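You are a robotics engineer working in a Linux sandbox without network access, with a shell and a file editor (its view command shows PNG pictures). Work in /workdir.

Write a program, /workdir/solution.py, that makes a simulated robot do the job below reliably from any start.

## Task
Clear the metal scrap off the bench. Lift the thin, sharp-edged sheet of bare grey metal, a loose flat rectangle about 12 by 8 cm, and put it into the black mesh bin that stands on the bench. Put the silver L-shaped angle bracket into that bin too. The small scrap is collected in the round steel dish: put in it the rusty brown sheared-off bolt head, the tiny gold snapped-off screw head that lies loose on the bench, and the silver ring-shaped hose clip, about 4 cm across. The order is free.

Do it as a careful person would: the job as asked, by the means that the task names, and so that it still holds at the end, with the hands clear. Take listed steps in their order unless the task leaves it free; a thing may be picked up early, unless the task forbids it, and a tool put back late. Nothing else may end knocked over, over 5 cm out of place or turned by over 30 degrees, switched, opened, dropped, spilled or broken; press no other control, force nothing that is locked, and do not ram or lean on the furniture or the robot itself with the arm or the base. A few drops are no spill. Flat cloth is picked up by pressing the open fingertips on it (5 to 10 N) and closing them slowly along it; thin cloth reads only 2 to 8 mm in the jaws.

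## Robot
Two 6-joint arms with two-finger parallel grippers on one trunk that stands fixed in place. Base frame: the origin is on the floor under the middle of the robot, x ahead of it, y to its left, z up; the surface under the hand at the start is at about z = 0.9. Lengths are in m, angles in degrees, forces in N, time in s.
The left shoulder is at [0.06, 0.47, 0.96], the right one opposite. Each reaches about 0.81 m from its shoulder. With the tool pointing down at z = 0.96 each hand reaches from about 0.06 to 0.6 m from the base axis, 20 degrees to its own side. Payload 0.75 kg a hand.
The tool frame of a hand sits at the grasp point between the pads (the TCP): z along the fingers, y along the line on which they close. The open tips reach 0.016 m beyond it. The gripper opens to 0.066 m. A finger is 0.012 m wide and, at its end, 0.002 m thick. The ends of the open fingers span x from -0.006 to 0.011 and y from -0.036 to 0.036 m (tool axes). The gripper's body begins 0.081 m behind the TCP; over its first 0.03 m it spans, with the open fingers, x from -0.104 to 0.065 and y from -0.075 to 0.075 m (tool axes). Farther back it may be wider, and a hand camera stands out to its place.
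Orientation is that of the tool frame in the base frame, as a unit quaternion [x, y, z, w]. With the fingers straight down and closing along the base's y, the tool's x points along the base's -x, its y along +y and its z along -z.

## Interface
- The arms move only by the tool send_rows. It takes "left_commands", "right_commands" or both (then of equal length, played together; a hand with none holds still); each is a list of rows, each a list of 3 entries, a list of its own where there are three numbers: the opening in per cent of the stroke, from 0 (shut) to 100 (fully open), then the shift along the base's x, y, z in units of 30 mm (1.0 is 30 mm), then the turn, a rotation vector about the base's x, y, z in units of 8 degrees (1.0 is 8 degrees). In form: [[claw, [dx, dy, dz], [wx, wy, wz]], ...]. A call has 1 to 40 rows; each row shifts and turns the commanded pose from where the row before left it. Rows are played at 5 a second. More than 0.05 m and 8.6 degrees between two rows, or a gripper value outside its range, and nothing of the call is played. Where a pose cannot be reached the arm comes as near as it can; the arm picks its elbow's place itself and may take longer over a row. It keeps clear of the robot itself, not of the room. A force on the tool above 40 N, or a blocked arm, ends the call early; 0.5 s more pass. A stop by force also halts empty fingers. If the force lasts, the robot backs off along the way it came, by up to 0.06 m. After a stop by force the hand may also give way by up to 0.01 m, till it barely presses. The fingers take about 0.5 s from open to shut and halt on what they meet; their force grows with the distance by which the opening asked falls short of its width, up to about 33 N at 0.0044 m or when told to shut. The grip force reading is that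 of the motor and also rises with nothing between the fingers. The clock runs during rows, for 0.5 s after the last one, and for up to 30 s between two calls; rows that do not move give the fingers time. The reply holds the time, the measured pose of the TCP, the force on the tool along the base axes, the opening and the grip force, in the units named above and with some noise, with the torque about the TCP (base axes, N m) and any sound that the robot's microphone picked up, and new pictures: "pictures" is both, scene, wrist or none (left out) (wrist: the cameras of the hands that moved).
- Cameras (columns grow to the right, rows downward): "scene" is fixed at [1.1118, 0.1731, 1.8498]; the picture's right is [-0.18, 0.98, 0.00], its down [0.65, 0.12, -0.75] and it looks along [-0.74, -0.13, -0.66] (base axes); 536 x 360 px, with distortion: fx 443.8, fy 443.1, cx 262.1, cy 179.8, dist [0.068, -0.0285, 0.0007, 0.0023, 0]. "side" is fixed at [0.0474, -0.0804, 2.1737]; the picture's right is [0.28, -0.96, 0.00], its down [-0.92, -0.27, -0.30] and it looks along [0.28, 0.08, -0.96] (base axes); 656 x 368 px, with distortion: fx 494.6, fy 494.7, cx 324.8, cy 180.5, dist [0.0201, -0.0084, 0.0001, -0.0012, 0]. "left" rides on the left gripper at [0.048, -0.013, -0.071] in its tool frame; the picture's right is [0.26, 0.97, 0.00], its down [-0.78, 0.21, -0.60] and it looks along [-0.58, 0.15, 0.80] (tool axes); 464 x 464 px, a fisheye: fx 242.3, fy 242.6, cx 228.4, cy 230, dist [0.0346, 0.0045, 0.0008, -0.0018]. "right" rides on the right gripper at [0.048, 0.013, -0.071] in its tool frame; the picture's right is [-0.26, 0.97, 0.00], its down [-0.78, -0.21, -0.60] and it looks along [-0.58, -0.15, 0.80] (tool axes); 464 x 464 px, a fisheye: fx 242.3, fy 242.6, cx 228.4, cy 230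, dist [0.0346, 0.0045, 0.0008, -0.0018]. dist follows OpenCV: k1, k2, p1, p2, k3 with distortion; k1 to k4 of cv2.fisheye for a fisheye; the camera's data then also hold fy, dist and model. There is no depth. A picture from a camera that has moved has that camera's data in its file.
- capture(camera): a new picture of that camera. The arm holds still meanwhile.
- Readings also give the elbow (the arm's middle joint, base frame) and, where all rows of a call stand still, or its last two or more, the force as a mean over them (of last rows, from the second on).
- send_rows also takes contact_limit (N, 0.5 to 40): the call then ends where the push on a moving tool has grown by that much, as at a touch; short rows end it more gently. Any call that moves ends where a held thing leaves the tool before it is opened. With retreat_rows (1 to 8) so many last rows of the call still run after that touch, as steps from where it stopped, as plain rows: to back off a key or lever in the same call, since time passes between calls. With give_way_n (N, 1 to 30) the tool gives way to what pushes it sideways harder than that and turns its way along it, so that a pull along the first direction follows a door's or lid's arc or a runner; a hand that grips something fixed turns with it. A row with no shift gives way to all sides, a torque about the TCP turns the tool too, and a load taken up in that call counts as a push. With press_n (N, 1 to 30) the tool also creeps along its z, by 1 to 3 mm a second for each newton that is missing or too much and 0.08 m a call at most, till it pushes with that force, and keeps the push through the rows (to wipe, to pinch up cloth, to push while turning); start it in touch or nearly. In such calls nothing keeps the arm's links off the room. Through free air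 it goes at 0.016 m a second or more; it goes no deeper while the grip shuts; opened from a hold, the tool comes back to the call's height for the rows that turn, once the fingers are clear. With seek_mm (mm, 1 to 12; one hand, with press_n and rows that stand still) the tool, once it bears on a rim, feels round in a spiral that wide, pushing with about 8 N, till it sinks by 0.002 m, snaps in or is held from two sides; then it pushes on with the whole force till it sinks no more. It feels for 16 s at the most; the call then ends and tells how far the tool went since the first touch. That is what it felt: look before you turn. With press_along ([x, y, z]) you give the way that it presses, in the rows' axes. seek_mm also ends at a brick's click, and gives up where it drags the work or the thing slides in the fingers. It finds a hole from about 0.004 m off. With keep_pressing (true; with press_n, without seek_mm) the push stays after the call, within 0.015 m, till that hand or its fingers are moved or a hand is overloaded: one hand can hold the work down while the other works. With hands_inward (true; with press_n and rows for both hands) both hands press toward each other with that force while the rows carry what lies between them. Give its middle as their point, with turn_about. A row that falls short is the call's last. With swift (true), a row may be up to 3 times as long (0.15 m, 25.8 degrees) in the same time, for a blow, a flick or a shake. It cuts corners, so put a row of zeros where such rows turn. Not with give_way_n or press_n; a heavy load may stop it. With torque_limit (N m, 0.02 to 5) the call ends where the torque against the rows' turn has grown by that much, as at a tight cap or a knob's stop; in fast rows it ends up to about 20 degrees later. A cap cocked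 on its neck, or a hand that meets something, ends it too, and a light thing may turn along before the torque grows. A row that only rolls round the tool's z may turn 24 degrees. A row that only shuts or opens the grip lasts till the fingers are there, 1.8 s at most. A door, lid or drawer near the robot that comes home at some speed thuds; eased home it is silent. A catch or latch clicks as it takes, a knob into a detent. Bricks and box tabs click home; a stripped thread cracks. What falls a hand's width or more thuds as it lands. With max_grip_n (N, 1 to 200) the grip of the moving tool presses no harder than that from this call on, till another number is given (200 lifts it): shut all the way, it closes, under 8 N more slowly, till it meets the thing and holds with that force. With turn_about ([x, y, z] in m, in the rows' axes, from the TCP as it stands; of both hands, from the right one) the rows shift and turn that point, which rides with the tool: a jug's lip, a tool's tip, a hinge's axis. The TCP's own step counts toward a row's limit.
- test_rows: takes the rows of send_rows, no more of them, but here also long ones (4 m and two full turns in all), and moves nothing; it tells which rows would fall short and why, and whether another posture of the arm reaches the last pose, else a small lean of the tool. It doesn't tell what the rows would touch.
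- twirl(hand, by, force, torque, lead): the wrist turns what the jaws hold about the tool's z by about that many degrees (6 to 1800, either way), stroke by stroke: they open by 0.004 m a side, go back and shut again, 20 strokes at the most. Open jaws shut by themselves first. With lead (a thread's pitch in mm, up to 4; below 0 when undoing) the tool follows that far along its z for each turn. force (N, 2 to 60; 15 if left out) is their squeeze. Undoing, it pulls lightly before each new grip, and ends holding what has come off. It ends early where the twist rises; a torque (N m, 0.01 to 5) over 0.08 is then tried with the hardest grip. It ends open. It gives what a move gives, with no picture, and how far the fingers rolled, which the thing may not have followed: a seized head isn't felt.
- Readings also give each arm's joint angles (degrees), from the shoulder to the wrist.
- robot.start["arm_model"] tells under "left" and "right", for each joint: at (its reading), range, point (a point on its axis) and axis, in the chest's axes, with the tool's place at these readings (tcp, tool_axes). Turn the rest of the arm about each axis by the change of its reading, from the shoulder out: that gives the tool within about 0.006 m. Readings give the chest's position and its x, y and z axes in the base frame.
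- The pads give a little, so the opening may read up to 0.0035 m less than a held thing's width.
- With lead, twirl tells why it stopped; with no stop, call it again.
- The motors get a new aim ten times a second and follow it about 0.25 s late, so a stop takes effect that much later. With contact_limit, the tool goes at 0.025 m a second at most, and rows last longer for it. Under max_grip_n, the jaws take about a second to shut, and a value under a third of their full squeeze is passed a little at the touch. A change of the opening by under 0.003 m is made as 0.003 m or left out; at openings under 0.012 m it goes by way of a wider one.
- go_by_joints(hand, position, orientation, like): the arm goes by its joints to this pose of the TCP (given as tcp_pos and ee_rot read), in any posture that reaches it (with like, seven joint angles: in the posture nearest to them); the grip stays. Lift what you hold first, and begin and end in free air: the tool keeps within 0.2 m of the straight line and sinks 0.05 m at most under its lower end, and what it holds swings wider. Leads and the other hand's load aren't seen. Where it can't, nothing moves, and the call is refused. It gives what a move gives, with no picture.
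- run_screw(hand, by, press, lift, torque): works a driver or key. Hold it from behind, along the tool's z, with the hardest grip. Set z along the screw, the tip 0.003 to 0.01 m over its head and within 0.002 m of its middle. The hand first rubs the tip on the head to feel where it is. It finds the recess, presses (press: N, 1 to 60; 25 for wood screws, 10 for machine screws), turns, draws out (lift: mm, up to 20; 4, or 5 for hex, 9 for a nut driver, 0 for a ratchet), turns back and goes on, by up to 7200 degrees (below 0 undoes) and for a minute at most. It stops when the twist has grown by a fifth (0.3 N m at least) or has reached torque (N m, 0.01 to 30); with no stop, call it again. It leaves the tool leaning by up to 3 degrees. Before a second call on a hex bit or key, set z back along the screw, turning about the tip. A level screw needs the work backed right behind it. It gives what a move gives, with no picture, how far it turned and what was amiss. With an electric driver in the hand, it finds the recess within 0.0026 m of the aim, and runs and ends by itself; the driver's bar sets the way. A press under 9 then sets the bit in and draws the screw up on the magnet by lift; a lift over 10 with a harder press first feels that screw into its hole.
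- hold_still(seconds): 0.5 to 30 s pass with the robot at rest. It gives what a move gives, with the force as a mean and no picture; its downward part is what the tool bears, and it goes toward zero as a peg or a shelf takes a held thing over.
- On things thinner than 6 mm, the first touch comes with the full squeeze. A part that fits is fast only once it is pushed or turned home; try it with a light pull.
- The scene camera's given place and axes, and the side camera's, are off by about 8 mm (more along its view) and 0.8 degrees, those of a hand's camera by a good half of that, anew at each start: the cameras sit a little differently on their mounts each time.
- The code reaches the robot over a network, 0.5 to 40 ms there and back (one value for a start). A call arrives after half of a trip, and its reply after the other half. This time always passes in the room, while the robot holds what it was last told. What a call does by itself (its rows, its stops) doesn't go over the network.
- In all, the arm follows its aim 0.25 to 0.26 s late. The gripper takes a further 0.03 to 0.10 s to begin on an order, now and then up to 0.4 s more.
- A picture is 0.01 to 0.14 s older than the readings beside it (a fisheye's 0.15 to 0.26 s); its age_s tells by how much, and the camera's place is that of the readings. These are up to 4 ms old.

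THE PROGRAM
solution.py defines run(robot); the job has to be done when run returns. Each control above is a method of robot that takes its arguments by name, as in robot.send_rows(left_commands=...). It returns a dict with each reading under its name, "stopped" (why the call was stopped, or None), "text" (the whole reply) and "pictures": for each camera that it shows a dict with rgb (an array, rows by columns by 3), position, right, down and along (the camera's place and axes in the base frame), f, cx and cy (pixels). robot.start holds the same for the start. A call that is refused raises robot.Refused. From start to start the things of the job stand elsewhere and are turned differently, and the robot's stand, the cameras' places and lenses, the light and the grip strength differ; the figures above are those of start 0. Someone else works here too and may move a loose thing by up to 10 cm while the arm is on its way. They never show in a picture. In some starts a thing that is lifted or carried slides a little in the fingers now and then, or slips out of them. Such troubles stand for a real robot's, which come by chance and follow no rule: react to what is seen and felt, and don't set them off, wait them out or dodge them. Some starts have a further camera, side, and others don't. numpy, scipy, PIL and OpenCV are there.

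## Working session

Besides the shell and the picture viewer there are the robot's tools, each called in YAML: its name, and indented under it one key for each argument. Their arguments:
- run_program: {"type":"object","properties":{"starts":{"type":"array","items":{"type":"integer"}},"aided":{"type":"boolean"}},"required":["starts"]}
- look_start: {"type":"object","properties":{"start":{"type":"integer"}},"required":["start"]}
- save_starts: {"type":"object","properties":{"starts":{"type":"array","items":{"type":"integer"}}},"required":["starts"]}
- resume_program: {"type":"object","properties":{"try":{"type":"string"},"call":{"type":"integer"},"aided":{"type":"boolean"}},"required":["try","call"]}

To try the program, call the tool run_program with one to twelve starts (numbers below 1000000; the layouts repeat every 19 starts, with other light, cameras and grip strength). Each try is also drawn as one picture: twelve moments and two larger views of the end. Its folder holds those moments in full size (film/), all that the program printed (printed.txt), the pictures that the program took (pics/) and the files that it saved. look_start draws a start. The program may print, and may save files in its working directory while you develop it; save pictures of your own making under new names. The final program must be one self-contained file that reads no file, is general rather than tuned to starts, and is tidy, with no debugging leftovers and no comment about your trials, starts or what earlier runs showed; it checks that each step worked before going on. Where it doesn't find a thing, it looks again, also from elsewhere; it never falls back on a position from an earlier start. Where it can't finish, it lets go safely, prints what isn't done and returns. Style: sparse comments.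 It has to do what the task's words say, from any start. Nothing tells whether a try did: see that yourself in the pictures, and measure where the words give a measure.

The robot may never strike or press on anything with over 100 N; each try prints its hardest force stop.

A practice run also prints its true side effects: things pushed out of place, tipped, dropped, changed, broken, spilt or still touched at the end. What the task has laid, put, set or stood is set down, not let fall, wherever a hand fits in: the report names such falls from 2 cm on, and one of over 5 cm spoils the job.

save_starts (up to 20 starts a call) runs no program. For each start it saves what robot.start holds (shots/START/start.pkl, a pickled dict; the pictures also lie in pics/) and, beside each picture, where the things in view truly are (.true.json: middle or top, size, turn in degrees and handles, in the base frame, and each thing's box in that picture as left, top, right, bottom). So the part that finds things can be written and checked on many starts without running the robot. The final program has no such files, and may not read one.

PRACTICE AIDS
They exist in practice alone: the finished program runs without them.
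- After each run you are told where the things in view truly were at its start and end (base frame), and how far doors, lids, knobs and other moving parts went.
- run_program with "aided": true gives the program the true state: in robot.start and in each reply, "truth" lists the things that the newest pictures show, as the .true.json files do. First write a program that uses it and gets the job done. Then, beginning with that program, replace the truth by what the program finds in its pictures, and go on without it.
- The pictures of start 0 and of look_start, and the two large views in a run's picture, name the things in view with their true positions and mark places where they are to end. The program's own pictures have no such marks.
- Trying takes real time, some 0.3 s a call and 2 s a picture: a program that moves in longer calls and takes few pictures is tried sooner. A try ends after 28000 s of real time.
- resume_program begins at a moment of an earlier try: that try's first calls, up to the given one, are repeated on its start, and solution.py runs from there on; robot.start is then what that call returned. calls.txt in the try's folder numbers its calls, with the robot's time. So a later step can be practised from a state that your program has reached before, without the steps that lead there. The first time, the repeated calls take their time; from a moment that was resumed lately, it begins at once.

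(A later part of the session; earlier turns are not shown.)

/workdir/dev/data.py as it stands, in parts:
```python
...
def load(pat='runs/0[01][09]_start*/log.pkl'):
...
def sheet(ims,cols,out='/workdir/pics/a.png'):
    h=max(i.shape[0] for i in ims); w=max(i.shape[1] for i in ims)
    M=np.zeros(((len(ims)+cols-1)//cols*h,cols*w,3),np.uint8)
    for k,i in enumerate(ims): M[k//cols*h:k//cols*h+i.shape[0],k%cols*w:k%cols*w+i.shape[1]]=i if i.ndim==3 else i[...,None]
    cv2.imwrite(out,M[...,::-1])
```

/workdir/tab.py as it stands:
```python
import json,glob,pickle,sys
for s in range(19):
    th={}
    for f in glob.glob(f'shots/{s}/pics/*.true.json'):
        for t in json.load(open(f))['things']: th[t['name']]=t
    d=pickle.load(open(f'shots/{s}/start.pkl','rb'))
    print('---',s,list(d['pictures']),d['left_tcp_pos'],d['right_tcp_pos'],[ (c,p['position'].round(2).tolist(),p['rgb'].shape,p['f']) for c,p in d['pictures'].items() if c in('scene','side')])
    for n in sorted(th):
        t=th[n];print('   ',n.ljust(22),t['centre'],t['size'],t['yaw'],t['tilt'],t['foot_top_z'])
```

```bash
cd /workdir && cat src/b_see.py src/b_things.py
```

```text
# ---------------------------------------------------------------- pictures

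WOOD_TINT = np.array([0.19, 0.28])
FINGER = np.array([[x * s, y, z] for s in (-1, 1) for x, y, z in (
    (0.008, 0, 0.017), (0.008, 0.004, 0.017), (0.03, 0, -0.04), (0.03, 0.024, -0.036))])
FINGER_CORNER = np.array([[0.0075, -STROKE / 2, TIP], [0.0075, STROKE / 2, TIP]])


class Camera:
    def __init__(self, picture):
        self.pos = np.array(picture["position"], float)
        u, _, vt = np.linalg.svd(np.array([picture["right"], picture["down"], picture["along"]], float).T)
        self.axes = u @ vt
        self.focus = np.array([picture["f"], picture.get("fy", picture["f"])], float)
        self.middle = np.array([picture["cx"], picture["cy"]], float)
        self.dist = np.r_[picture.get("dist", []), np.zeros(5)][:5]
        self.fisheye = picture.get("model") == "fisheye"

    def project(self, pts):
        x, y, z = np.moveaxis((pts - self.pos) @ self.axes, -1, 0)
        k = self.dist
        if self.fisheye:
            r = np.hypot(x, y) + 1e-9
            t = np.arctan2(r, z)
            t2 = t * t
            s = t * (1 + t2 * (k[0] + t2 * (k[1] + t2 * (k[2] + t2 * k[3])))) / r
            plane, seen = np.stack([x * s, y * s], -1), t < 1.5
        else:
            x, y = x / np.maximum(z, 1e-3), y / np.maximum(z, 1e-3)
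            r2 = np.minimum(x * x + y * y, 2.0)
            s = 1 + r2 * (k[0] + r2 * (k[1] + r2 * k[4]))
            plane = np.stack([x * s + 2 * k[2] * x * y + k[3] * (r2 + 2 * x * x),
                              y * s + 2 * k[3] * x * y + k[2] * (r2 + 2 * y * y)], -1)
            seen = r2 < 1.5
        return np.where(seen[..., None], plane * self.focus + self.middle, -1000.0)


class View(Camera):
    """A picture as maps of how it differs from the bench's wood: light, grey, gold and metal."""

    def __init__(self, picture, room, hand=None, mount=np.zeros(3), balls=()):
        super().__init__(picture)
        self.room, self.hand = room, hand
        rgb = np.asarray(picture["rgb"], np.float32)[..., :3]
        hidden = np.zeros(rgb.shape[:2], np.uint8)
        if hand is not None:
            self.pos = self.pos + hand[1] @ mount
            self.hide_fingers(hidden, *hand)
        for centre, radius in balls:
            u, v = self.project(centre)
            cv2.circle(hidden, (int(u), int(v)), int(self.focus[0] * radius / norm(centre - self.pos)) + 2, 1, -1)
        self.clear = (hidden == 0).astype(np.float32)
        soft = np.log(cv2.GaussianBlur(rgb, (0, 0), 0.8) + 4.0)
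        self.light = np.log(cv2.GaussianBlur(rgb, (0, 0), 0.5).mean(-1) + 4.0)
        red, yellow = soft[..., 0] - soft[..., 1], soft[..., 1] - soft[..., 2]
        top = at(grid(np.arange(room.edge + 0.04, 0.7, 0.01), np.arange(-0.7, 0.7, 0.01)), BENCH)
        samples = np.stack([self.sample(m, top) for m in (red, yellow, self.light)], -1)
        wood = samples[(np.abs(samples[:, :2] - WOOD_TINT) < 0.13).all(-1)]
        wood = np.median(wood, 0) if len(wood) > 40 else np.r_[WOOD_TINT, 4.9]
        self.light = self.light - np.float32(wood[2])
        red, yellow = red - np.float32(wood[0]), yellow - np.float32(wood[1])
        a, b = (WOOD_TINT / (WOOD_TINT @ WOOD_TINT)).tolist()
        self.tint = -(red * a + yellow * b)
        self.grey = ramp(self.tint, 0.25, 0.75)
        self.gold = yellow - red
        self.metal = self.grey * ramp(self.light, -0.55, -0.2)
        self.dark = ramp(-self.light, 0.25, 0.7)

    def hide_fingers(self, hidden, pos, rot, width):
        rows, cols = np.indices(hidden.shape)
        hidden[np.hypot(cols - self.middle[0], rows - self.middle[1]) > 1.08 * self.focus[0]] = 1
        hidden[rows > self.middle[1] + 0.62 * self.focus[1]] = 1
        t = np.linspace(0, 1, 6)[:, None, None, None]
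        hull = (FINGER[:, None] * t + FINGER[None] * (1 - t)).reshape(-1, 3) + [0, width / 2, 0]
        for side in (-1, 1):
            outline = cv2.convexHull(self.project(pos + (hull * [1, side, 1]) @ rot.T).astype(np.int32))
            cv2.fillConvexPoly(hidden, outline, 1)
            cv2.polylines(hidden, [outline], True, 1, 5)

    def sample(self, layer, pts):
        """The layer's values where the points show; NaN where they are hidden or out of the picture."""
        return self.lookup(layer, self.project(pts))

    def lookup(self, layer, uv):
        count = uv[..., 0].size
        flat = np.resize(uv.reshape(-1, 2), (-(-count // 1024) * 1024, 2)).reshape(-1, 1024, 2).astype(np.float32)
        values, clear = (cv2.remap(m, flat, None, cv2.INTER_LINEAR) for m in (layer, self.clear))
        return np.where(clear > 0.99, values, np.nan).ravel()[:count].reshape(uv.shape[:-1])

    def pixel_size(self, pts):
        """Rough length on the bench that one pixel covers there."""
        reach = norm(pts - self.pos)
        return reach / self.focus[0] * np.sqrt(reach / np.maximum(self.pos[2] - pts[..., 2], 0.01))


def ramp(values, low, high):
    return np.clip((values - low) / (high - low), 0, 1)


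def behind_bin(room, eye, pts):
    """Whether the line of sight to the points passes through the bin."""
    if room.bin is None:
        return np.zeros(pts.shape[:-1], bool)
    ray = pts - eye
    first = np.clip((eye[2] - BENCH - BIN_HEIGHT) / np.maximum(-ray[..., 2], 1e-6), 0, 1)
    t = np.clip(ray[..., :2] @ (room.bin - eye[:2]) / (norm(ray[..., :2]) ** 2 + 1e-9), first, 1)
    nearest = eye + t[..., None] * ray
    return norm(nearest[..., :2] - room.bin) < BIN_FOOT + (BIN_RIM - BIN_FOOT) * (nearest[..., 2] - BENCH) / BIN_HEIGHT


def mean_seen(values, least=0.5):
    """Mean over the last axis, discounted where less than the given share of it was seen."""
    seen = np.isfinite(values).sum(-1)
    return np.nansum(values, -1) / np.maximum(seen, least * values.shape[-1])


def climb(score, start, steps, rounds=4):
    """Pattern search; score takes rows of parameters."""
    best, steps = np.array(start, float), np.array(steps, float)
    moves = grid(*[(0, -1, 1) if s else (0,) for s in steps])
    for _ in range(rounds):
        for _ in range(8):
            values = score(best + moves * steps)
            pick = int(np.argmax(values))
            best = best + moves[pick] * steps
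            if pick == 0:
                break
        steps /= 2
    return best, float(values[pick])


def peaks(places, values, apart, count):
    order, chosen = np.argsort(-values), []
    while len(order) and len(chosen) < count:
        chosen.append(order[0])
        order = order[norm(places[order, :2] - places[order[0], :2]) > apart]
    return chosen


def area(near, span, step):
    ticks = np.arange(-span, span + step / 2, step)
    return np.asarray(near)[:2] + grid(ticks, ticks)


def camera_mount(picture, pos, rot, brightest):
    """How far the hand's camera sits from its given place, from where the open fingertips show."""
    cam = Camera(picture)
    corners = pos + FINGER_CORNER @ rot.T
    seen = []
    for corner in corners:
        here, middle, back = cam.project(np.array([corner, corners.mean(0), corner - 0.012 * rot[:, 0]]))
        outward = (middle - here) / norm(middle - here) + (here - back) / norm(here - back)
        patch = cv2.resize(cv2.getRectSubPix(brightest, (71, 71), tuple(here.tolist())), None, fx=3, fy=3)
        low, high = np.percentile(patch, [2, 75])
        if high < 2 * low + 10:
            return None
        labels, count = ndimage.label(patch < low + 0.4 * (high - low))
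        finger = np.argwhere(labels == 1 + np.argmax(np.bincount(labels.ravel())[1:]))[:, ::-1]
        seen.append(here + (finger[np.argsort(finger @ outward)[-5:]].mean(0) - 106) / 3)
    fit = optimize.least_squares(lambda d: (cam.project(corners - rot @ d) - seen).ravel(), np.zeros(3), x_scale=0.001)
    return fit.x if np.abs(fit.fun).max() < 4 and norm(fit.x) < 0.025 else None


# ---------------------------------------------------------------- finding things

class Sighting:
    """A thing's place as one picture shows it; quality runs up to about 1, doubt is in metres."""

    def __init__(self, view, xy, quality, yaw=0.0, lie=None):
        self.xy, self.quality, self.yaw, self.lie = np.array(xy[:2], float), quality, yaw, lie
        self.doubt = 0.02 if view.hand is None else 0.003 + 0.06 * norm(at(xy, BENCH) - view.hand[0])


def find_edge(view, near_y, span, x_range=(0.17, 0.42)):
    """The bench's near edge as its x at near_y, its slope and a quality."""
    ys = np.linspace(-span, span, 60)
    wood = (1 - view.grey) * ramp(view.light, -0.6, -0.25)

    def score(p, gap):
        line = np.stack([p[:, :1] + p[:, 1:] * ys, np.broadcast_to(near_y + ys, (len(p), len(ys)))], -1)
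        inner, outer = (view.project(at(line + [s * gap, 0], BENCH)) for s in (1, -1))
        step = ramp(view.lookup(view.light, inner) - view.lookup(view.light, outer), 0, 0.35)
        step = np.maximum(step, view.lookup(view.grey - view.metal, outer))
        return mean_seen(view.lookup(wood, inner) * step, 0.4)

    gap = max(0.003, 1.5 * view.pixel_size(np.array([view.room.edge, near_y, BENCH])))
    tried = grid(np.arange(*x_range, gap * 0.7), np.arange(-0.2, 0.21, 0.7 * gap / span))
    best, quality = climb(lambda p: score(p, gap), tried[np.argmax(score(tried, gap))], [gap / 2, gap / span / 2], 2)
    best, _ = climb(lambda p: score(p, gap / 4), best, [gap / 3, gap / span / 3], 3)
    return best[0], best[1], quality


def find_bin(view, near, span):
    ring = circle(48)

    def score(p, gap):
        centre = p[:, None, :2]
        far = ((centre + BIN_FOOT * ring - view.pos[:2]) * ring).sum(-1) > 0
        z = BENCH + BIN_BAND * far + p[:, 2:]
        inner, outer = (view.sample(view.dark, at(centre + (BIN_FOOT + s * gap) * ring, z)) for s in (-1, 1))
        foot = mean_seen(inner - outer, 0.4)
        z = np.broadcast_to(BENCH + BIN_HEIGHT + p[:, 2:], far.shape)
        inner, on, outer = (view.sample(view.light, at(centre + (BIN_RIM + s * 0.012) * ring, z)) for s in (-1, 0, 1))
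        rim = mean_seen(ramp(np.minimum(inner, outer) - on, 0, 0.4), 0.4)
        return foot + rim * (view.hand is None or view.pos[2] > BENCH + BIN_HEIGHT + 0.04)

    tried = at(area(near, span, 0.008), 0.0)
    tried = tried[tried[:, 0] > view.room.edge + BIN_FOOT - 0.02]
    tried = tried[mean_seen(view.sample(view.dark, at(tried[:, None, :2] + 0.07 * circle(8), BENCH))
                            - 0.5, 0.1) >= 0]
    if not len(tried):
        return None
    fits = [climb(lambda p: score(p, 0.005), tried[i], [0.005, 0.005, 0.005], 3)
            for i in peaks(tried, score(tried, 0.01), 0.03, 4)]
    best, quality = max(fits, key=lambda f: f[1] - 3 * abs(f[0][2]))
    return Sighting(view, best, quality) if quality > 0.55 and abs(best[2]) < 0.05 else None


def find_dish(view, near, span):
    ring = circle(40)

    def score(p, gap):
        z = np.broadcast_to(BENCH + DISH_HEIGHT + p[:, 2:], (len(p), len(ring)))
        core, inner, outer = (view.sample(view.grey, at(p[:, None, :2] + r * ring, z))
                              for r in (0.04, DISH_RIM - gap, DISH_RIM + gap))
        return mean_seen(inner - outer, 0.55) * mean_seen(core, 0.2)

    tried = at(area(near, span, 0.007), 0.0)
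    tried = tried[tried[:, 0] > view.room.edge + 0.04]
    if view.room.bin is not None:
        tried = tried[norm(tried[:, :2] - view.room.bin) > BIN_FOOT + 0.03]
    if not len(tried):
        return None
    gap = max(0.003, 1.5 * view.pixel_size(at(near, BENCH)))
    fits = [climb(lambda p: score(p, min(gap, 0.008)), tried[i], [0.004, 0.004, 0.004 * (view.hand is not None)], 3)
            for i in peaks(tried, score(tried, 0.009), 0.03, 3)]
    best, quality = max(fits, key=lambda f: f[1])
    return Sighting(view, best, quality) if quality > 0.62 and abs(best[2]) < 0.03 else None


def sheet_outline(p, inset):
    """Points round the sheet for rows of x, y, height above the bench and yaw."""
    a, b = SHEET / 2 - inset
    long, short = np.linspace(-0.85, 0.85, 12), np.linspace(-0.8, 0.8, 8)
    flat = np.vstack([np.c_[a * long, np.full(12, s * b)] for s in (-1, 1)]
                     + [np.c_[np.full(8, s * a), b * short] for s in (-1, 1)])
    return p[:, None, :3] + at(flat, BENCH + 0.002) @ np.swapaxes(turn(2, p[:, 3]), -1, -2)


def find_sheet(view, near, span):
    def score(p, gap):
        inner, outer = (view.sample(view.metal, sheet_outline(p, s * gap)) for s in (1, -1))
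        return mean_seen(inner - outer, 0.65)

    places = area(near, span, 0.008)
    places = places[mean_seen(view.sample(view.metal, at(places[:, None] + 0.028 * circle(8), BENCH))) > 0.8]
    places = places[places[:, 0] > view.room.edge - 0.03]
    if not len(places):
        return None
    tried = np.array([[x, y, 0, yaw] for x, y in places for yaw in range(0, 180, 10)], float)
    fits = []
    for i in peaks(tried, score(tried, 0.008), 0.03, 3):
        gap = max(0.0015, 1.2 * view.pixel_size(at(tried[i], BENCH)))
        steps = np.array([0.003, 0.003, 0.003 * (view.hand is not None), 3])
        rough, _ = climb(lambda p: score(p, 2 * gap) + score(p, gap), tried[i], steps, 2)
        fine, _ = climb(lambda p: score(p, gap) + score(p, gap / 2), rough, steps / 2, 3)
        fits.append((fine, score(fine[None], 2 * gap)[0]))
    best, quality = max(fits, key=lambda f: f[1])
    if quality < 0.72 or abs(best[2]) > 0.04:
        return None
    sheet = Sighting(view, best, quality, wrap(best[3], 180))
    sheet.rise = best[2]
    return sheet


def top_layers(view, near, span, step, z, layers):
    """The layers seen from straight above, with NaN off the bench and behind the bin."""
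    places = area(near, span, step)
    side = int(round(math.sqrt(len(places))))
    pts = at(places, z).reshape(side, side, 3)
    uv = view.project(pts)
    uv[behind_bin(view.room, view.pos, pts) | (view.pixel_size(pts) > 0.003)] = -1000.0
    return pts[..., :2], [view.lookup(layer, uv) for layer in layers]


def ring_mean(layer, step, inner, outer):
    size = int(outer / step) + 1
    r = norm(grid(*[np.arange(-size, size + 1)] * 2)).reshape(2 * size + 1, -1) * step
    kernel = ((r >= inner) & (r <= outer)).astype(np.float32)
    kernel /= kernel.sum()
    total, seen = (cv2.filter2D(m.astype(np.float32), -1, kernel, borderType=cv2.BORDER_CONSTANT)
                   for m in (np.nan_to_num(layer), np.isfinite(layer)))
    return np.where(seen > 0.5, total / np.maximum(seen, 0.5), np.nan)


def strongest(places, response, least, count=8):
    strong = np.nan_to_num(response, nan=-9) > least
    return [places[strong][i] for i in peaks(places[strong], response[strong], 0.015, count)]


def around(view, layer, xy, z, radii, count=24):
    """The layer's values on circles round a place, one row for each radius."""
    return view.sample(layer, at(xy + np.array(radii)[:, None, None] * circle(count), z))


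def share(condition, values):
    return condition.sum() / max(np.isfinite(values).sum(), 1)


def find_screw(view, near, span, floor=BENCH):
    z, step, found = floor + 0.003, 0.001, []
    places, (gold, tint) = top_layers(view, near, span, step, z, (view.gold, view.tint))
    yellow = np.where(tint < 0.5, gold, np.minimum(gold, 0))
    for xy in strongest(places, ring_mean(yellow, step, 0, 0.004) - ring_mean(np.maximum(yellow, 0), step, 0.01, 0.016), 0.1):
        close = norm(places - xy) < 0.009
        peak = np.nanpercentile(yellow[close], 92)
        blob = close & (yellow > peak / 2)
        beyond = around(view, view.gold, xy, z, (0.012, 0.016, 0.022))
        size = blob.sum() * step ** 2
        if peak > 0.19 and 3.5e-5 < size < 1.9e-4 and share(beyond > peak / 2, beyond) < 0.06:
            found.append(Sighting(view, places[blob].mean(0), min(1.0, peak / 0.3)))
    return found


def find_bolt(view, near, span, floor=BENCH):
    z, step, found = floor + 0.005, 0.001, []
    places, (light,) = top_layers(view, near, span, step, z, (view.light,))
    for xy in strongest(places, ring_mean(light, step, 0.01, 0.014) - ring_mean(light, step, 0, 0.006), 0.18, 25):
        core = [np.nanmedian(np.r_[around(view, m, xy, z, (0.001, 0.003, 0.0045)).ravel(), 0])
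                for m in (view.light, view.tint, view.gold)]
        outer, grey = (around(view, m, xy, z, (0.0125, 0.015)) for m in (view.light, view.grey))
        if np.isfinite(outer).mean() < 0.5:
            continue
        backdrop = np.nanmedian(outer)
        depth = backdrop - core[0]
        if not (0.25 < depth < 1.3 and core[1] < 0.6 and core[2] < 0.06):
            continue
        labels, _ = ndimage.label((norm(places - xy) < 0.014) & (light < backdrop - 0.55 * depth))
        blob = ndimage.binary_fill_holes(labels == 1 + np.argmax(np.r_[np.bincount(labels.ravel())[1:], 0]))
        size = blob.sum() * step ** 2
        apart = share(outer > backdrop - 0.45 * depth, outer)
        on_wood = floor > BENCH or share(grey < 0.5, grey) > 0.55
        if 0.9e-4 < size < 3.2e-4 and apart > 0.8 and on_wood:
            found.append(Sighting(view, places[blob].mean(0), min(1.0, depth / 0.45) * apart))
            found[-1].info = np.round([depth, core[1], core[2], size * 1e4, apart], 2)
    return found


def find_clip(view, near, span, floor=BENCH):
    z, step, found = floor + CLIP_HEIGHT, 0.001, []
    places, (light, tint) = top_layers(view, near, span, step, z, (view.light, view.tint))
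    line = sum(w * np.abs(ring_mean(m, step, 0, 0.001) - ring_mean(m, step, 0, 0.004)) for m, w in ((light, 1), (tint, 0.4)))
    line = np.minimum(line, 0.15)
    response = ring_mean(line, step, CLIP_RADIUS - 0.002, CLIP_RADIUS + 0.002) - ring_mean(line, step, 0, 0.013)
    ring = circle(40)
    for xy in strongest(places, response, 0.02):
        gap = max(0.002, 1.6 * view.pixel_size(at(xy, z)))

        def ridge(p):
            radii = p[:, 2, None, None] + np.array([-gap, 0, gap])[:, None]
            uv = view.project(at(p[:, None, None, :2] + radii[..., None] * ring, z))
            layers = view.lookup(view.light, uv) + 0.5 * view.lookup(view.tint, uv)
            return ramp(layers[:, 1] - np.maximum(layers[:, 0], layers[:, 2]), -0.05, 0.3)

        best, quality = climb(lambda p: mean_seen(ridge(p), 0.7), [*xy, CLIP_RADIUS], [0.001, 0.001, 0.0005], 3)
        hole = around(view, view.grey, best[:2], z, (0.004, 0.009))
        if quality > 0.35 and abs(best[2] - CLIP_RADIUS) < 0.003 and (floor > BENCH or share(hole < 0.5, hole) > 0.8):
            housing = np.nan_to_num(around(view, view.metal, best[:2], z - 0.004, (0.024, 0.026, 0.028), 40)).sum(0)
            yaw = bearing(ring[np.argmax(ndimage.gaussian_filter1d(housing, 2, mode="wrap"))])
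            found.append(Sighting(view, best, quality, float(yaw)))
            found[-1].info = np.round([quality, best[2] * 1000], 2)
    return found
```

```bash
cd /workdir && cat dev/data.py dev/t9.py dev/e7.py dev/mont.py; ls runs; python tab.py
```

```text
import sys,pickle,json,glob,os,re
import numpy as np, cv2
NAMES=dict(sheet='box cover plate',bin='waste paper basket',bracket='angle bracket',bolt='sheared bolt head',dish='steel parts dish',screw='snapped screw head',clip='hose clip')
def load(pat='runs/0[01][09]_start*/log.pkl'):
    for f in sorted(glob.glob('/workdir/'+pat)):
        L=pickle.load(open(f,'rb'))
        T={}
        for l in L:
            l['pic']['rgb']=cv2.imdecode(l['pic']['rgb'],1)
            for t in l['truth']:
                for k,n in NAMES.items():
                    if t['name']==n: T.setdefault(k,t)
        for l in L:
            l['T']=dict(T)
            for t in l['truth']:
                for k,n in NAMES.items():
                    if t['name']==n: T[k]=l['T'][k]=t
        yield f.split('/')[-2],L
def sheet(ims,cols,out='/workdir/pics/a.png'):
    h=max(i.shape[0] for i in ims); w=max(i.shape[1] for i in ims)
    M=np.zeros(((len(ims)+cols-1)//cols*h,cols*w,3),np.uint8)
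    for k,i in enumerate(ims): M[k//cols*h:k//cols*h+i.shape[0],k%cols*w:k%cols*w+i.shape[1]]=i if i.ndim==3 else i[...,None]
    cv2.imwrite(out,M[...,::-1])
from data import *
import time,warnings
exec(''.join(open('/workdir/src/'+f).read() for f in('a_geom.py','b_see.py','b_things.py','c_arm.py')))
np.set_printoptions(suppress=True,linewidth=200,precision=3)
for s in range(19):
    d=pickle.load(open(f'/workdir/shots/{s}/start.pkl','rb'))
    T={}
    for f in glob.glob(f'/workdir/shots/{s}/pics/*.true.json'):
        for t in json.load(open(f))['things']: T[t['name']]=t
    T={k:np.array(T[n]['centre'][:2]) for k,n in NAMES.items()}
    class Rb: start=d
    room=Room(); arms=[Arm(Rb,x,room) for x in('left','right')]
    balls=[b for a in arms for b in zip(*a.spheres(a.inverse(a.pos,a.rot)[0]))]
    o=''
    for cam in('scene','side'):
        t0=time.time(); room.bin=None
        v=View(d['pictures'][cam],room,balls=balls)
        e=find_edge(v,0,0.5)
        o+=' | %s edge %+.0f q%.2f'%(cam,(e[0]-T['sheet'][0]+0.13)*1000,e[2])
        for k,f in(('bin',find_bin),('dish',find_dish),('sheet',find_sheet)):
            r=f(v,np.array([0.2,0]),0.6) if 1 else None
            o+=' %s '%k+('--' if r is None else '%.0f q%.2f'%(norm(r.xy-T[k])*1000,r.quality))
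            if k=='bin' and r: room.bin=r.xy
        o+=' %.1fs'%(time.time()-t0)
    print(s,o)
import pickle

def truth(r, name):
    for t in r["truth"]:
        if name in t["name"]: return t

def run(robot):
    np.set_printoptions(suppress=True, linewidth=200)
    log = []
    room = Room()
    L, R = Arm(robot, "left", room), Arm(robot, "right", room)
    L.other, R.other = R, L
    def note(r, a, tag):
        p = dict(r["pictures"][a.side]); p["rgb"] = cv2.imencode(".png", p["rgb"])[1]
        log.append(dict(side=a.side, pic=p, truth=r["truth"], p=a.pos, R=a.rot, w=a.width, tag=tag))
    room.bin = np.array(truth(robot.start, "basket")["centre"][:2])
    room.dish = np.array(truth(robot.start, "dish")["centre"][:2])
    rng = np.random.default_rng(int(abs(room.bin[0]) * 1e4))
    def look(a, xy, h, tag, hd=None):
        best = None
        for dh in range(-90, 91, 15):
            for lean in (-10, 0, 10, 20, 30):
                for back in (0, 0.04, 0.08, 0.12):
                    heading = (a.heading_to(xy) if hd is None else hd) + dh
                    p, r = at(xy - back * toward(heading), BENCH + TIP + h), tool_frame(heading, lean)
                    q, ok = a.inverse(p, r)
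                    if ok and a.gaps(q)[0] > 0.035 and a.gaps(q)[1] > 0.015:
                        c = abs(dh) / 60 + abs(lean + (10 if h > 0.14 else 0)) / 15 + back / 0.04
                        if best is None or c < best[0]: best = c, p, r
        if best is None: return print("none", tag)
        try:
            a.travel(*best[1:])
        except Setback as e:
            return print(tag, e)
        note(robot.capture(camera=a.side), a, tag)
    for a, ys, names in ((R, (-0.55, -0.38, -0.2), ("bracket", "plate")), (L, (0.4, 0.22, 0.05), ("dish", "bolt", "hose", "snapped"))):
        note(robot.start, a, "start")
        for y in ys:
            look(a, np.array([0.33, y]), 0.16, "survey")
        for n in names:
            t = None
            for l in log[::-1] + [robot.start]:
                t = t or truth(l, n)
            if t is None: continue
            c = np.array(t["centre"][:2])
            if n == "bracket":
                room.lumps[n] = (c, 0.035, 0.05)
                for k in (-45, 0, 45): look(a, c + rng.normal(0, 0.015, 2), 0.09, n, a.heading_to(c) + k)
                continue
            for h in ((0.09,) if n in ("dish", "plate") else (0.08, 0.035)):
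                look(a, c + rng.normal(0, h / 10, 2), h, n)
        a.travel(*a.home)
    pickle.dump(log, open("log.pkl", "wb"))
import sys,cv2,numpy as np,os
# usage: mont.py out cols scale files...
out,cols,sc=sys.argv[1],int(sys.argv[2]),float(sys.argv[3])
ims=[]
for f in sys.argv[4:]:
    im=cv2.imread(f); im=cv2.resize(im,None,fx=sc,fy=sc,interpolation=cv2.INTER_CUBIC if sc>1 else cv2.INTER_AREA)
    cv2.putText(im,os.path.basename(f)[:-4],(3,14),0,0.5,(0,255,0),1); ims.append(im)
h=max(i.shape[0] for i in ims); w=max(i.shape[1] for i in ims)
rows=(len(ims)+cols-1)//cols
M=np.zeros((rows*h,cols*w,3),np.uint8)
for k,i in enumerate(ims): M[k//cols*h:k//cols*h+i.shape[0],k%cols*w:k%cols*w+i.shape[1]]=i
cv2.imwrite(out,M)
002_start0
003_start0
004_start0
005_start0
006_start0
007_start1
007_start13
007_start3
008_start16
009_start0
009_start13
009_start3
009_start8
010_start20
010_start21
010_start23
010_start24
010_start25
010_start26
010_start28
010_start29
010_start30
010_start31
010_start33
010_start35
--- 0 ['scene', 'right', 'left', 'side'] [0.3003, 0.4696, 1.158] [0.3001, -0.4701, 1.1582] [('scene', [1.11, 0.17, 1.85], (360, 536, 3), 443.8), ('side', [0.05, -0.08, 2.17], (368, 656, 3), 494.6)]
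    angle bracket          [0.465, -0.41, 0.925] [0.05, 0.035, 0.05] -13.0 0 [0.9, 0.95]
    box cover plate        [0.38, -0.42, 0.901] [0.12, 0.08, 0.003] -90.0 0 [0.9, 0.903]
    hose clip              [0.283, 0.036, 0.906] [0.042, 0.049, 0.012] 137.0 0 [0.9, 0.912]
    sheared bolt head      [0.343, 0.09, 0.905] [0.015, 0.013, 0.009] -147.0 0 [0.9, 0.909]
    snapped screw head     [0.26, -0.064, 0.904] [0.01, 0.01, 0.008] 51.0 0 [0.9, 0.908]
    steel parts dish       [0.484, 0.115, 0.921] [0.15, 0.146, 0.042] 11.0 0 [0.9, 0.942]
    waste paper basket     [0.517, -0.136, 1.045] [0.26, 0.26, 0.29] 179.0 0 [0.9, 1.19]
--- 1 ['scene', 'right', 'left', 'side'] [0.3004, 0.4698, 1.1583] [0.3004, -0.4696, 1.1581] [('scene', [0.51, -1.0, 2.0], (360, 536, 3), 477.5), ('side', [0.07, 0.11, 2.09], (368, 656, 3), 331.7)]
    angle bracket          [0.466, -0.317, 0.925] [0.05, 0.035, 0.05] -75.0 0 [0.9, 0.95]
    box cover plate        [0.38, -0.32, 0.901] [0.12, 0.08, 0.003] -90.0 0 [0.9, 0.903]
    hose clip              [0.27, 0.011, 0.906] [0.042, 0.049, 0.012] 1.0 0 [0.9, 0.912]
    sheared bolt head      [0.296, 0.21, 0.905] [0.015, 0.013, 0.009] 175.0 0 [0.9, 0.909]
    snapped screw head     [0.317, 0.11, 0.904] [0.01, 0.01, 0.008] 31.0 0 [0.9, 0.908]
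    steel parts dish       [0.458, 0.262, 0.921] [0.15, 0.146, 0.042] -76.0 0 [0.9, 0.942]
    waste paper basket     [0.553, -0.115, 1.045] [0.26, 0.26, 0.29] 180.0 0 [0.9, 1.19]
--- 2 ['scene', 'right', 'left', 'side'] [0.3004, 0.4705, 1.158] [0.3003, -0.4701, 1.1585] [('scene', [0.06, 0.57, 1.98], (360, 536, 3), 382.0), ('side', [0.66, -0.18, 2.16], (368, 656, 3), 458.3)]
    angle bracket          [0.498, -0.466, 0.925] [0.05, 0.035, 0.05] 122.0 0 [0.9, 0.95]
    box cover plate        [0.38, -0.32, 0.901] [0.12, 0.08, 0.003] -90.0 0 [0.9, 0.903]
    hose clip              [0.309, 0.101, 0.906] [0.042, 0.049, 0.012] 27.0 0 [0.9, 0.912]
    sheared bolt head      [0.334, 0.2, 0.905] [0.015, 0.013, 0.009] -80.0 0 [0.9, 0.909]
    snapped screw head     [0.322, -0.012, 0.904] [0.01, 0.01, 0.008] -75.0 0 [0.9, 0.908]
    steel parts dish       [0.487, 0.232, 0.921] [0.15, 0.146, 0.042] 95.0 0 [0.9, 0.942]
    waste paper basket     [0.53, -0.1, 1.045] [0.26, 0.26, 0.29] -90.0 0 [0.9, 1.19]
--- 3 ['scene', 'right', 'left', 'side'] [0.3001, 0.4702, 1.1576] [0.3003, -0.4698, 1.1586] [('scene', [0.3, 0.67, 1.94], (360, 536, 3), 342.0), ('side', [0.48, 0.07, 2.19], (368, 656, 3), 466.6)]
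    angle bracket          [0.461, -0.289, 0.925] [0.05, 0.035, 0.05] 157.0 0 [0.9, 0.95]
    box cover plate        [0.38, -0.12, 0.901] [0.12, 0.08, 0.003] -90.0 0 [0.9, 0.903]
    hose clip              [0.272, 0.211, 0.906] [0.042, 0.049, 0.012] -147.0 0 [0.9, 0.912]
    sheared bolt head      [0.363, 0.452, 0.905] [0.015, 0.013, 0.009] -68.0 0 [0.9, 0.909]
    snapped screw head     [0.29, 0.095, 0.904] [0.01, 0.01, 0.008] -149.0 0 [0.9, 0.908]
    steel parts dish       [0.502, 0.377, 0.921] [0.15, 0.146, 0.042] -70.0 0 [0.9, 0.942]
    ten millimetre nut     [0.6, -0.565, 0.904] [0.019, 0.016, 0.008] -90.0 0 [0.9, 0.908]
    ten millimetre washer  [0.57, -0.615, 0.901] [0.024, 0.024, 0.003] -65.0 0 [0.9, 0.903]
    waste paper basket     [0.508, 0.127, 1.045] [0.26, 0.26, 0.29] -174.0 0 [0.9, 1.19]
--- 4 ['scene', 'right', 'left', 'side'] [0.3003, 0.4698, 1.1581] [0.3007, -0.4701, 1.1581] [('scene', [0.1, 0.75, 1.79], (360, 536, 3), 316.8), ('side', [0.79, -0.12, 2.12], (368, 656, 3), 498.4)]
    angle bracket          [0.513, -0.444, 0.925] [0.05, 0.035, 0.05] 41.0 0 [0.9, 0.95]
    box cover plate        [0.43, -0.37, 0.901] [0.12, 0.08, 0.003] -90.0 0 [0.9, 0.903]
    hose clip              [0.367, 0.071, 0.906] [0.042, 0.049, 0.012] 179.0 0 [0.9, 0.912]
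    sheared bolt head      [0.449, 0.072, 0.905] [0.015, 0.013, 0.009] -77.0 0 [0.9, 0.909]
    snapped screw head     [0.333, 0.007, 0.904] [0.01, 0.01, 0.008] -24.0 0 [0.9, 0.908]
    steel parts dish       [0.549, 0.228, 0.921] [0.15, 0.146, 0.042] 11.0 0 [0.9, 0.942]
    waste paper basket     [0.556, -0.174, 1.045] [0.26, 0.26, 0.29] 3.0 0 [0.9, 1.19]
--- 5 ['scene', 'right', 'left', 'side'] [0.3002, 0.4705, 1.1584] [0.3002, -0.4702, 1.1583] [('scene', [-0.06, 0.57, 1.9], (360, 536, 3), 323.0), ('side', [0.57, -0.18, 2.2], (368, 656, 3), 393.3)]
    angle bracket          [0.533, -0.491, 0.925] [0.05, 0.035, 0.05] 1.0 0 [0.9, 0.95]
    box cover plate        [0.43, -0.37, 0.901] [0.12, 0.08, 0.003] -90.0 0 [0.9, 0.903]
    hose clip              [0.342, 0.093, 0.906] [0.042, 0.049, 0.012] 15.0 0 [0.9, 0.912]
    sheared bolt head      [0.404, 0.293, 0.905] [0.015, 0.013, 0.009] -124.0 0 [0.9, 0.909]
    snapped screw head     [0.353, -0.026, 0.904] [0.01, 0.01, 0.008] 13.0 0 [0.9, 0.908]
    steel parts dish       [0.521, 0.209, 0.921] [0.15, 0.146, 0.042] -174.0 0 [0.9, 0.942]
    waste paper basket     [0.568, -0.16, 1.045] [0.26, 0.26, 0.29] -89.0 0 [0.9, 1.19]
--- 6 ['scene', 'right', 'left', 'side'] [0.3005, 0.4702, 1.1578] [0.3007, -0.47, 1.1588] [('scene', [0.0, 0.43, 1.94], (360, 536, 3), 312.6), ('side', [0.69, -0.0, 2.09], (368, 656, 3), 498.4)]
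    angle bracket          [0.451, -0.339, 0.925] [0.05, 0.035, 0.05] -162.0 0 [0.9, 0.95]
    box cover plate        [0.38, -0.32, 0.901] [0.12, 0.08, 0.003] -90.0 0 [0.9, 0.903]
    hose clip              [0.37, 0.224, 0.906] [0.042, 0.049, 0.012] -1.0 0 [0.9, 0.912]
    sheared bolt head      [0.382, 0.31, 0.905] [0.015, 0.013, 0.009] 115.0 0 [0.9, 0.909]
    snapped screw head     [0.261, -0.039, 0.904] [0.01, 0.01, 0.008] 114.0 0 [0.9, 0.908]
    steel parts dish       [0.499, 0.243, 0.921] [0.15, 0.146, 0.042] -166.0 0 [0.9, 0.942]
    waste paper basket     [0.53, -0.1, 1.045] [0.26, 0.26, 0.29] -90.0 0 [0.9, 1.19]
--- 7 ['scene', 'right', 'left', 'side'] [0.3004, 0.4699, 1.1578] [0.3005, -0.4703, 1.1587] [('scene', [0.13, 0.71, 1.88], (360, 536, 3), 321.3), ('side', [0.62, 0.21, 2.16], (368, 656, 3), 498.4)]
    angle bracket          [0.478, -0.267, 0.925] [0.05, 0.035, 0.05] 53.0 0 [0.9, 0.95]
    box cover plate        [0.38, -0.12, 0.901] [0.12, 0.08, 0.003] -90.0 0 [0.9, 0.903]
    hose clip              [0.341, 0.175, 0.906] [0.042, 0.049, 0.012] -48.0 0 [0.9, 0.912]
    sheared bolt head      [0.328, 0.363, 0.905] [0.015, 0.013, 0.009] -74.0 0 [0.9, 0.909]
    snapped screw head     [0.257, 0.205, 0.904] [0.01, 0.01, 0.008] 16.0 0 [0.9, 0.908]
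    steel parts dish       [0.486, 0.419, 0.921] [0.15, 0.146, 0.042] 78.0 0 [0.9, 0.942]
    ten millimetre nut     [0.6, -0.565, 0.904] [0.019, 0.016, 0.008] -90.0 0 [0.9, 0.908]
    ten millimetre washer  [0.57, -0.615, 0.901] [0.024, 0.024, 0.003] -65.0 0 [0.9, 0.903]
    waste paper basket     [0.539, 0.08, 1.045] [0.26, 0.26, 0.29] 86.0 0 [0.9, 1.19]
--- 8 ['scene', 'right', 'left', 'side'] [0.3006, 0.4701, 1.1581] [0.3006, -0.4697, 1.1587] [('scene', [0.42, 0.6, 1.98], (360, 536, 3), 371.5), ('side', [0.01, 0.1, 2.12], (368, 656, 3), 387.2)]
    angle bracket          [0.397, -0.435, 0.925] [0.05, 0.035, 0.05] -80.0 0 [0.9, 0.95]
    box cover plate        [0.38, -0.32, 0.901] [0.12, 0.08, 0.003] -90.0 0 [0.9, 0.903]
    hose clip              [0.296, -0.002, 0.906] [0.042, 0.049, 0.012] -12.0 0 [0.9, 0.912]
    sheared bolt head      [0.326, 0.24, 0.905] [0.015, 0.013, 0.009] -19.0 0 [0.9, 0.909]
    snapped screw head     [0.323, -0.097, 0.904] [0.01, 0.01, 0.008] 148.0 0 [0.9, 0.908]
    steel parts dish       [0.451, 0.299, 0.921] [0.15, 0.146, 0.042] -33.0 0 [0.9, 0.942]
    waste paper basket     [0.521, -0.111, 1.045] [0.26, 0.26, 0.29] -98.0 0 [0.9, 1.19]
--- 9 ['scene', 'right', 'left', 'side'] [0.3006, 0.4698, 1.1581] [0.3006, -0.4698, 1.1583] [('scene', [-0.07, -0.75, 1.83], (360, 536, 3), 335.9), ('side', [0.64, -0.14, 2.2], (368, 656, 3), 409.2)]
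    angle bracket          [0.406, -0.555, 0.925] [0.05, 0.035, 0.05] 7.0 0 [0.9, 0.95]
    box cover plate        [0.38, -0.42, 0.901] [0.12, 0.08, 0.003] -90.0 0 [0.9, 0.903]
    hose clip              [0.342, 0.077, 0.906] [0.042, 0.049, 0.012] 50.0 0 [0.9, 0.912]
    sheared bolt head      [0.289, 0.234, 0.905] [0.015, 0.013, 0.009] 71.0 0 [0.9, 0.909]
    snapped screw head     [0.29, -0.191, 0.904] [0.01, 0.01, 0.008] -30.0 0 [0.9, 0.908]
    steel parts dish       [0.475, 0.134, 0.921] [0.15, 0.146, 0.042] 87.0 0 [0.9, 0.942]
    waste paper basket     [0.532, -0.16, 1.045] [0.26, 0.26, 0.29] 82.0 0 [0.9, 1.19]
--- 10 ['scene', 'right', 'left', 'side'] [0.2999, 0.4698, 1.1577] [0.3004, -0.47, 1.1585] [('scene', [-0.15, 0.5, 1.84], (360, 536, 3), 356.3), ('side', [0.25, 0.08, 2.15], (368, 656, 3), 487.4)]
    angle bracket          [0.496, -0.237, 0.925] [0.05, 0.035, 0.05] -6.0 0 [0.9, 0.95]
    box cover plate        [0.38, -0.12, 0.901] [0.12, 0.08, 0.003] -90.0 0 [0.9, 0.903]
    hose clip              [0.279, 0.28, 0.906] [0.042, 0.049, 0.012] 117.0 0 [0.9, 0.912]
    sheared bolt head      [0.32, 0.368, 0.905] [0.015, 0.013, 0.009] -12.0 0 [0.9, 0.909]
    snapped screw head     [0.354, 0.178, 0.904] [0.01, 0.01, 0.008] 77.0 0 [0.9, 0.908]
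    steel parts dish       [0.492, 0.338, 0.921] [0.15, 0.146, 0.042] -163.0 0 [0.9, 0.942]
    ten millimetre nut     [0.6, -0.565, 0.904] [0.019, 0.016, 0.008] -90.0 0 [0.9, 0.908]
    ten millimetre washer  [0.57, -0.615, 0.901] [0.024, 0.024, 0.003] -65.0 0 [0.9, 0.903]
    waste paper basket     [0.511, 0.094, 1.045] [0.26, 0.26, 0.29] 93.0 0 [0.9, 1.19]
--- 11 ['scene', 'right', 'left', 'side'] [0.3003, 0.4698, 1.1578] [0.3005, -0.4704, 1.1582] [('scene', [1.74, 0.62, 2.15], (360, 536, 3), 477.5), ('side', [0.29, -0.05, 2.22], (368, 656, 3), 390.4)]
    angle bracket          [0.473, -0.271, 0.925] [0.05, 0.035, 0.05] 48.0 0 [0.9, 0.95]
    box cover plate        [0.38, -0.12, 0.901] [0.12, 0.08, 0.003] -90.0 0 [0.9, 0.903]
    hose clip              [0.271, 0.23, 0.906] [0.042, 0.049, 0.012] 110.0 0 [0.9, 0.912]
    sheared bolt head      [0.304, 0.375, 0.905] [0.015, 0.013, 0.009] -46.0 0 [0.9, 0.909]
    snapped screw head     [0.34, 0.358, 0.904] [0.01, 0.01, 0.008] -8.0 0 [0.9, 0.908]
    steel parts dish       [0.498, 0.458, 0.921] [0.15, 0.146, 0.042] 103.0 0 [0.9, 0.942]
    ten millimetre nut     [0.6, -0.565, 0.904] [0.019, 0.016, 0.008] -90.0 0 [0.9, 0.908]
    ten millimetre washer  [0.57, -0.615, 0.901] [0.024, 0.024, 0.003] -65.0 0 [0.9, 0.903]
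    waste paper basket     [0.511, 0.131, 1.045] [0.26, 0.26, 0.29] -80.0 0 [0.9, 1.19]
--- 12 ['scene', 'right', 'left', 'side'] [0.3003, 0.4706, 1.1582] [0.3006, -0.4705, 1.1583] [('scene', [1.2, -0.11, 1.82], (360, 536, 3), 438.5), ('side', [0.5, -0.47, 2.17], (368, 656, 3), 359.4)]
    angle bracket          [0.405, -0.581, 0.925] [0.05, 0.035, 0.05] -41.0 0 [0.9, 0.95]
    box cover plate        [0.38, -0.42, 0.901] [0.12, 0.08, 0.003] -90.0 0 [0.9, 0.903]
    hose clip              [0.443, 0.02, 0.906] [0.042, 0.049, 0.012] -58.0 0 [0.9, 0.912]
    sheared bolt head      [0.291, 0.13, 0.905] [0.015, 0.013, 0.009] -148.0 0 [0.9, 0.909]
    snapped screw head     [0.253, 0.014, 0.904] [0.01, 0.01, 0.008] -107.0 0 [0.9, 0.908]
    steel parts dish       [0.455, 0.194, 0.921] [0.15, 0.146, 0.042] -39.0 0 [0.9, 0.942]
    waste paper basket     [0.53, -0.2, 1.045] [0.26, 0.26, 0.29] -90.0 0 [0.9, 1.19]
--- 13 ['scene', 'right', 'left', 'side'] [0.3002, 0.47, 1.1581] [0.3007, -0.47, 1.1587] [('scene', [0.46, -0.67, 1.91], (360, 536, 3), 349.8), ('side', [0.29, 0.11, 2.18], (368, 656, 3), 377.2)]
    angle bracket          [0.509, -0.335, 0.925] [0.05, 0.035, 0.05] 19.0 0 [0.9, 0.95]
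    box cover plate        [0.43, -0.37, 0.901] [0.12, 0.08, 0.003] -90.0 0 [0.9, 0.903]
    hose clip              [0.438, 0.09, 0.906] [0.042, 0.049, 0.012] 171.0 0 [0.9, 0.912]
    sheared bolt head      [0.316, 0.213, 0.905] [0.015, 0.013, 0.009] 163.0 0 [0.9, 0.909]
    snapped screw head     [0.415, -0.118, 0.904] [0.01, 0.01, 0.008] 166.0 0 [0.9, 0.908]
    steel parts dish       [0.531, 0.233, 0.921] [0.15, 0.146, 0.042] 26.0 0 [0.9, 0.942]
    waste paper basket     [0.58, -0.15, 1.045] [0.26, 0.26, 0.29] -90.0 0 [0.9, 1.19]
--- 14 ['scene', 'right', 'left', 'side'] [0.3004, 0.4702, 1.158] [0.3007, -0.4698, 1.1587] [('scene', [0.21, 0.6, 1.95], (360, 536, 3), 335.0), ('side', [0.1, 0.0, 2.14], (368, 656, 3), 436.4)]
    angle bracket          [0.446, -0.418, 0.925] [0.05, 0.035, 0.05] 153.0 0 [0.9, 0.95]
    box cover plate        [0.38, -0.32, 0.901] [0.12, 0.08, 0.003] -90.0 0 [0.9, 0.903]
    hose clip              [0.325, 0.103, 0.906] [0.042, 0.049, 0.012] 11.0 0 [0.9, 0.912]
    sheared bolt head      [0.425, 0.326, 0.905] [0.015, 0.013, 0.009] -122.0 0 [0.9, 0.909]
    snapped screw head     [0.362, 0.005, 0.904] [0.01, 0.01, 0.008] -59.0 0 [0.9, 0.908]
    steel parts dish       [0.498, 0.153, 0.921] [0.15, 0.146, 0.042] 77.0 0 [0.9, 0.942]
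    waste paper basket     [0.545, -0.125, 1.045] [0.26, 0.26, 0.29] -179.0 0 [0.9, 1.19]
--- 15 ['scene', 'right', 'left', 'side'] [0.3, 0.4698, 1.1581] [0.3007, -0.4696, 1.1581] [('scene', [0.23, 0.85, 2.25], (360, 536, 3), 477.5), ('side', [0.31, -0.07, 2.22], (368, 656, 3), 474.3)]
    angle bracket          [0.469, -0.482, 0.925] [0.05, 0.035, 0.05] 89.0 0 [0.9, 0.95]
    box cover plate        [0.38, -0.37, 0.901] [0.12, 0.08, 0.003] -90.0 0 [0.9, 0.903]
    hose clip              [0.281, -0.046, 0.906] [0.042, 0.049, 0.012] 100.0 0 [0.9, 0.912]
    sheared bolt head      [0.451, 0.074, 0.905] [0.015, 0.013, 0.009] 1.0 0 [0.9, 0.909]
    snapped screw head     [0.373, 0.014, 0.904] [0.01, 0.01, 0.008] -56.0 0 [0.9, 0.908]
    steel parts dish       [0.477, 0.216, 0.921] [0.15, 0.146, 0.042] 11.0 0 [0.9, 0.942]
    waste paper basket     [0.533, -0.165, 1.045] [0.26, 0.26, 0.29] 86.0 0 [0.9, 1.19]
--- 16 ['scene', 'right', 'left', 'side'] [0.3008, 0.4705, 1.1581] [0.3006, -0.4701, 1.1584] [('scene', [0.2, -0.71, 1.96], (360, 536, 3), 362.2), ('side', [0.19, 0.06, 2.2], (368, 656, 3), 341.4)]
    angle bracket          [0.438, -0.559, 0.925] [0.05, 0.035, 0.05] 104.0 0 [0.9, 0.95]
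    box cover plate        [0.43, -0.42, 0.901] [0.12, 0.08, 0.003] -90.0 0 [0.9, 0.903]
    hose clip              [0.443, 0.015, 0.906] [0.042, 0.049, 0.012] -10.0 0 [0.9, 0.912]
    sheared bolt head      [0.408, 0.26, 0.905] [0.015, 0.013, 0.009] -40.0 0 [0.9, 0.909]
    snapped screw head     [0.372, -0.049, 0.904] [0.01, 0.01, 0.008] 111.0 0 [0.9, 0.908]
    steel parts dish       [0.536, 0.184, 0.921] [0.15, 0.146, 0.042] -82.0 0 [0.9, 0.942]
    waste paper basket     [0.606, -0.248, 1.045] [0.26, 0.26, 0.29] 0.0 0 [0.9, 1.19]
--- 17 ['scene', 'right', 'left', 'side'] [0.2998, 0.4696, 1.1581] [0.3006, -0.4696, 1.1579] [('scene', [0.46, 0.96, 2.15], (360, 536, 3), 466.1), ('side', [0.34, 0.37, 2.13], (368, 656, 3), 454.3)]
    angle bracket          [0.523, -0.325, 0.925] [0.05, 0.035, 0.05] 54.0 0 [0.9, 0.95]
    box cover plate        [0.43, -0.17, 0.901] [0.12, 0.08, 0.003] -90.0 0 [0.9, 0.903]
    hose clip              [0.337, 0.217, 0.906] [0.042, 0.049, 0.012] 60.0 0 [0.9, 0.912]
    sheared bolt head      [0.511, 0.445, 0.905] [0.015, 0.013, 0.009] 27.0 0 [0.9, 0.909]
    snapped screw head     [0.375, 0.129, 0.904] [0.01, 0.01, 0.008] 90.0 0 [0.9, 0.908]
    steel parts dish       [0.541, 0.333, 0.921] [0.15, 0.146, 0.042] 83.0 0 [0.9, 0.942]
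    waste paper basket     [0.566, 0.1, 1.045] [0.26, 0.26, 0.29] 89.0 0 [0.9, 1.19]
--- 18 ['scene', 'right', 'left', 'side'] [0.3004, 0.4703, 1.1578] [0.3004, -0.4696, 1.1582] [('scene', [-0.05, 0.46, 1.97], (360, 536, 3), 342.6), ('side', [0.23, -0.11, 2.17], (368, 656, 3), 421.3)]
    angle bracket          [0.459, -0.278, 0.925] [0.05, 0.035, 0.05] 56.0 0 [0.9, 0.95]
    box cover plate        [0.38, -0.12, 0.901] [0.12, 0.08, 0.003] -90.0 0 [0.9, 0.903]
    hose clip              [0.38, 0.365, 0.906] [0.042, 0.049, 0.012] -136.0 0 [0.9, 0.912]
    sheared bolt head      [0.255, 0.357, 0.905] [0.015, 0.013, 0.009] -8.0 0 [0.9, 0.909]
    snapped screw head     [0.257, 0.148, 0.904] [0.01, 0.01, 0.008] 48.0 0 [0.9, 0.908]
    steel parts dish       [0.5, 0.37, 0.921] [0.15, 0.146, 0.042] -90.0 0 [0.9, 0.942]
    ten millimetre nut     [0.6, -0.565, 0.904] [0.019, 0.016, 0.008] -90.0 0 [0.9, 0.908]
    ten millimetre washer  [0.57, -0.615, 0.901] [0.024, 0.024, 0.003] -65.0 0 [0.9, 0.903]
    waste paper basket     [0.53, 0.1, 1.045] [0.26, 0.26, 0.29] -90.0 0 [0.9, 1.19]
```

```bash
cd /workdir/dev && cat > v1.py <<'E'
from data import *
ims=[]
for name,L in load():
    if name in sys.argv[1:]:
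        for l in L:
            im=l['pic']['rgb'].copy(); cv2.putText(im,l['tag'],(3,14),0,0.5,(0,255,0),1); ims.append(cv2.resize(im,None,fx=0.8,fy=0.8,interpolation=cv2.INTER_AREA))
sheet(ims,5)
E
python v1.py 010_start21
```

```text
(no output)
```

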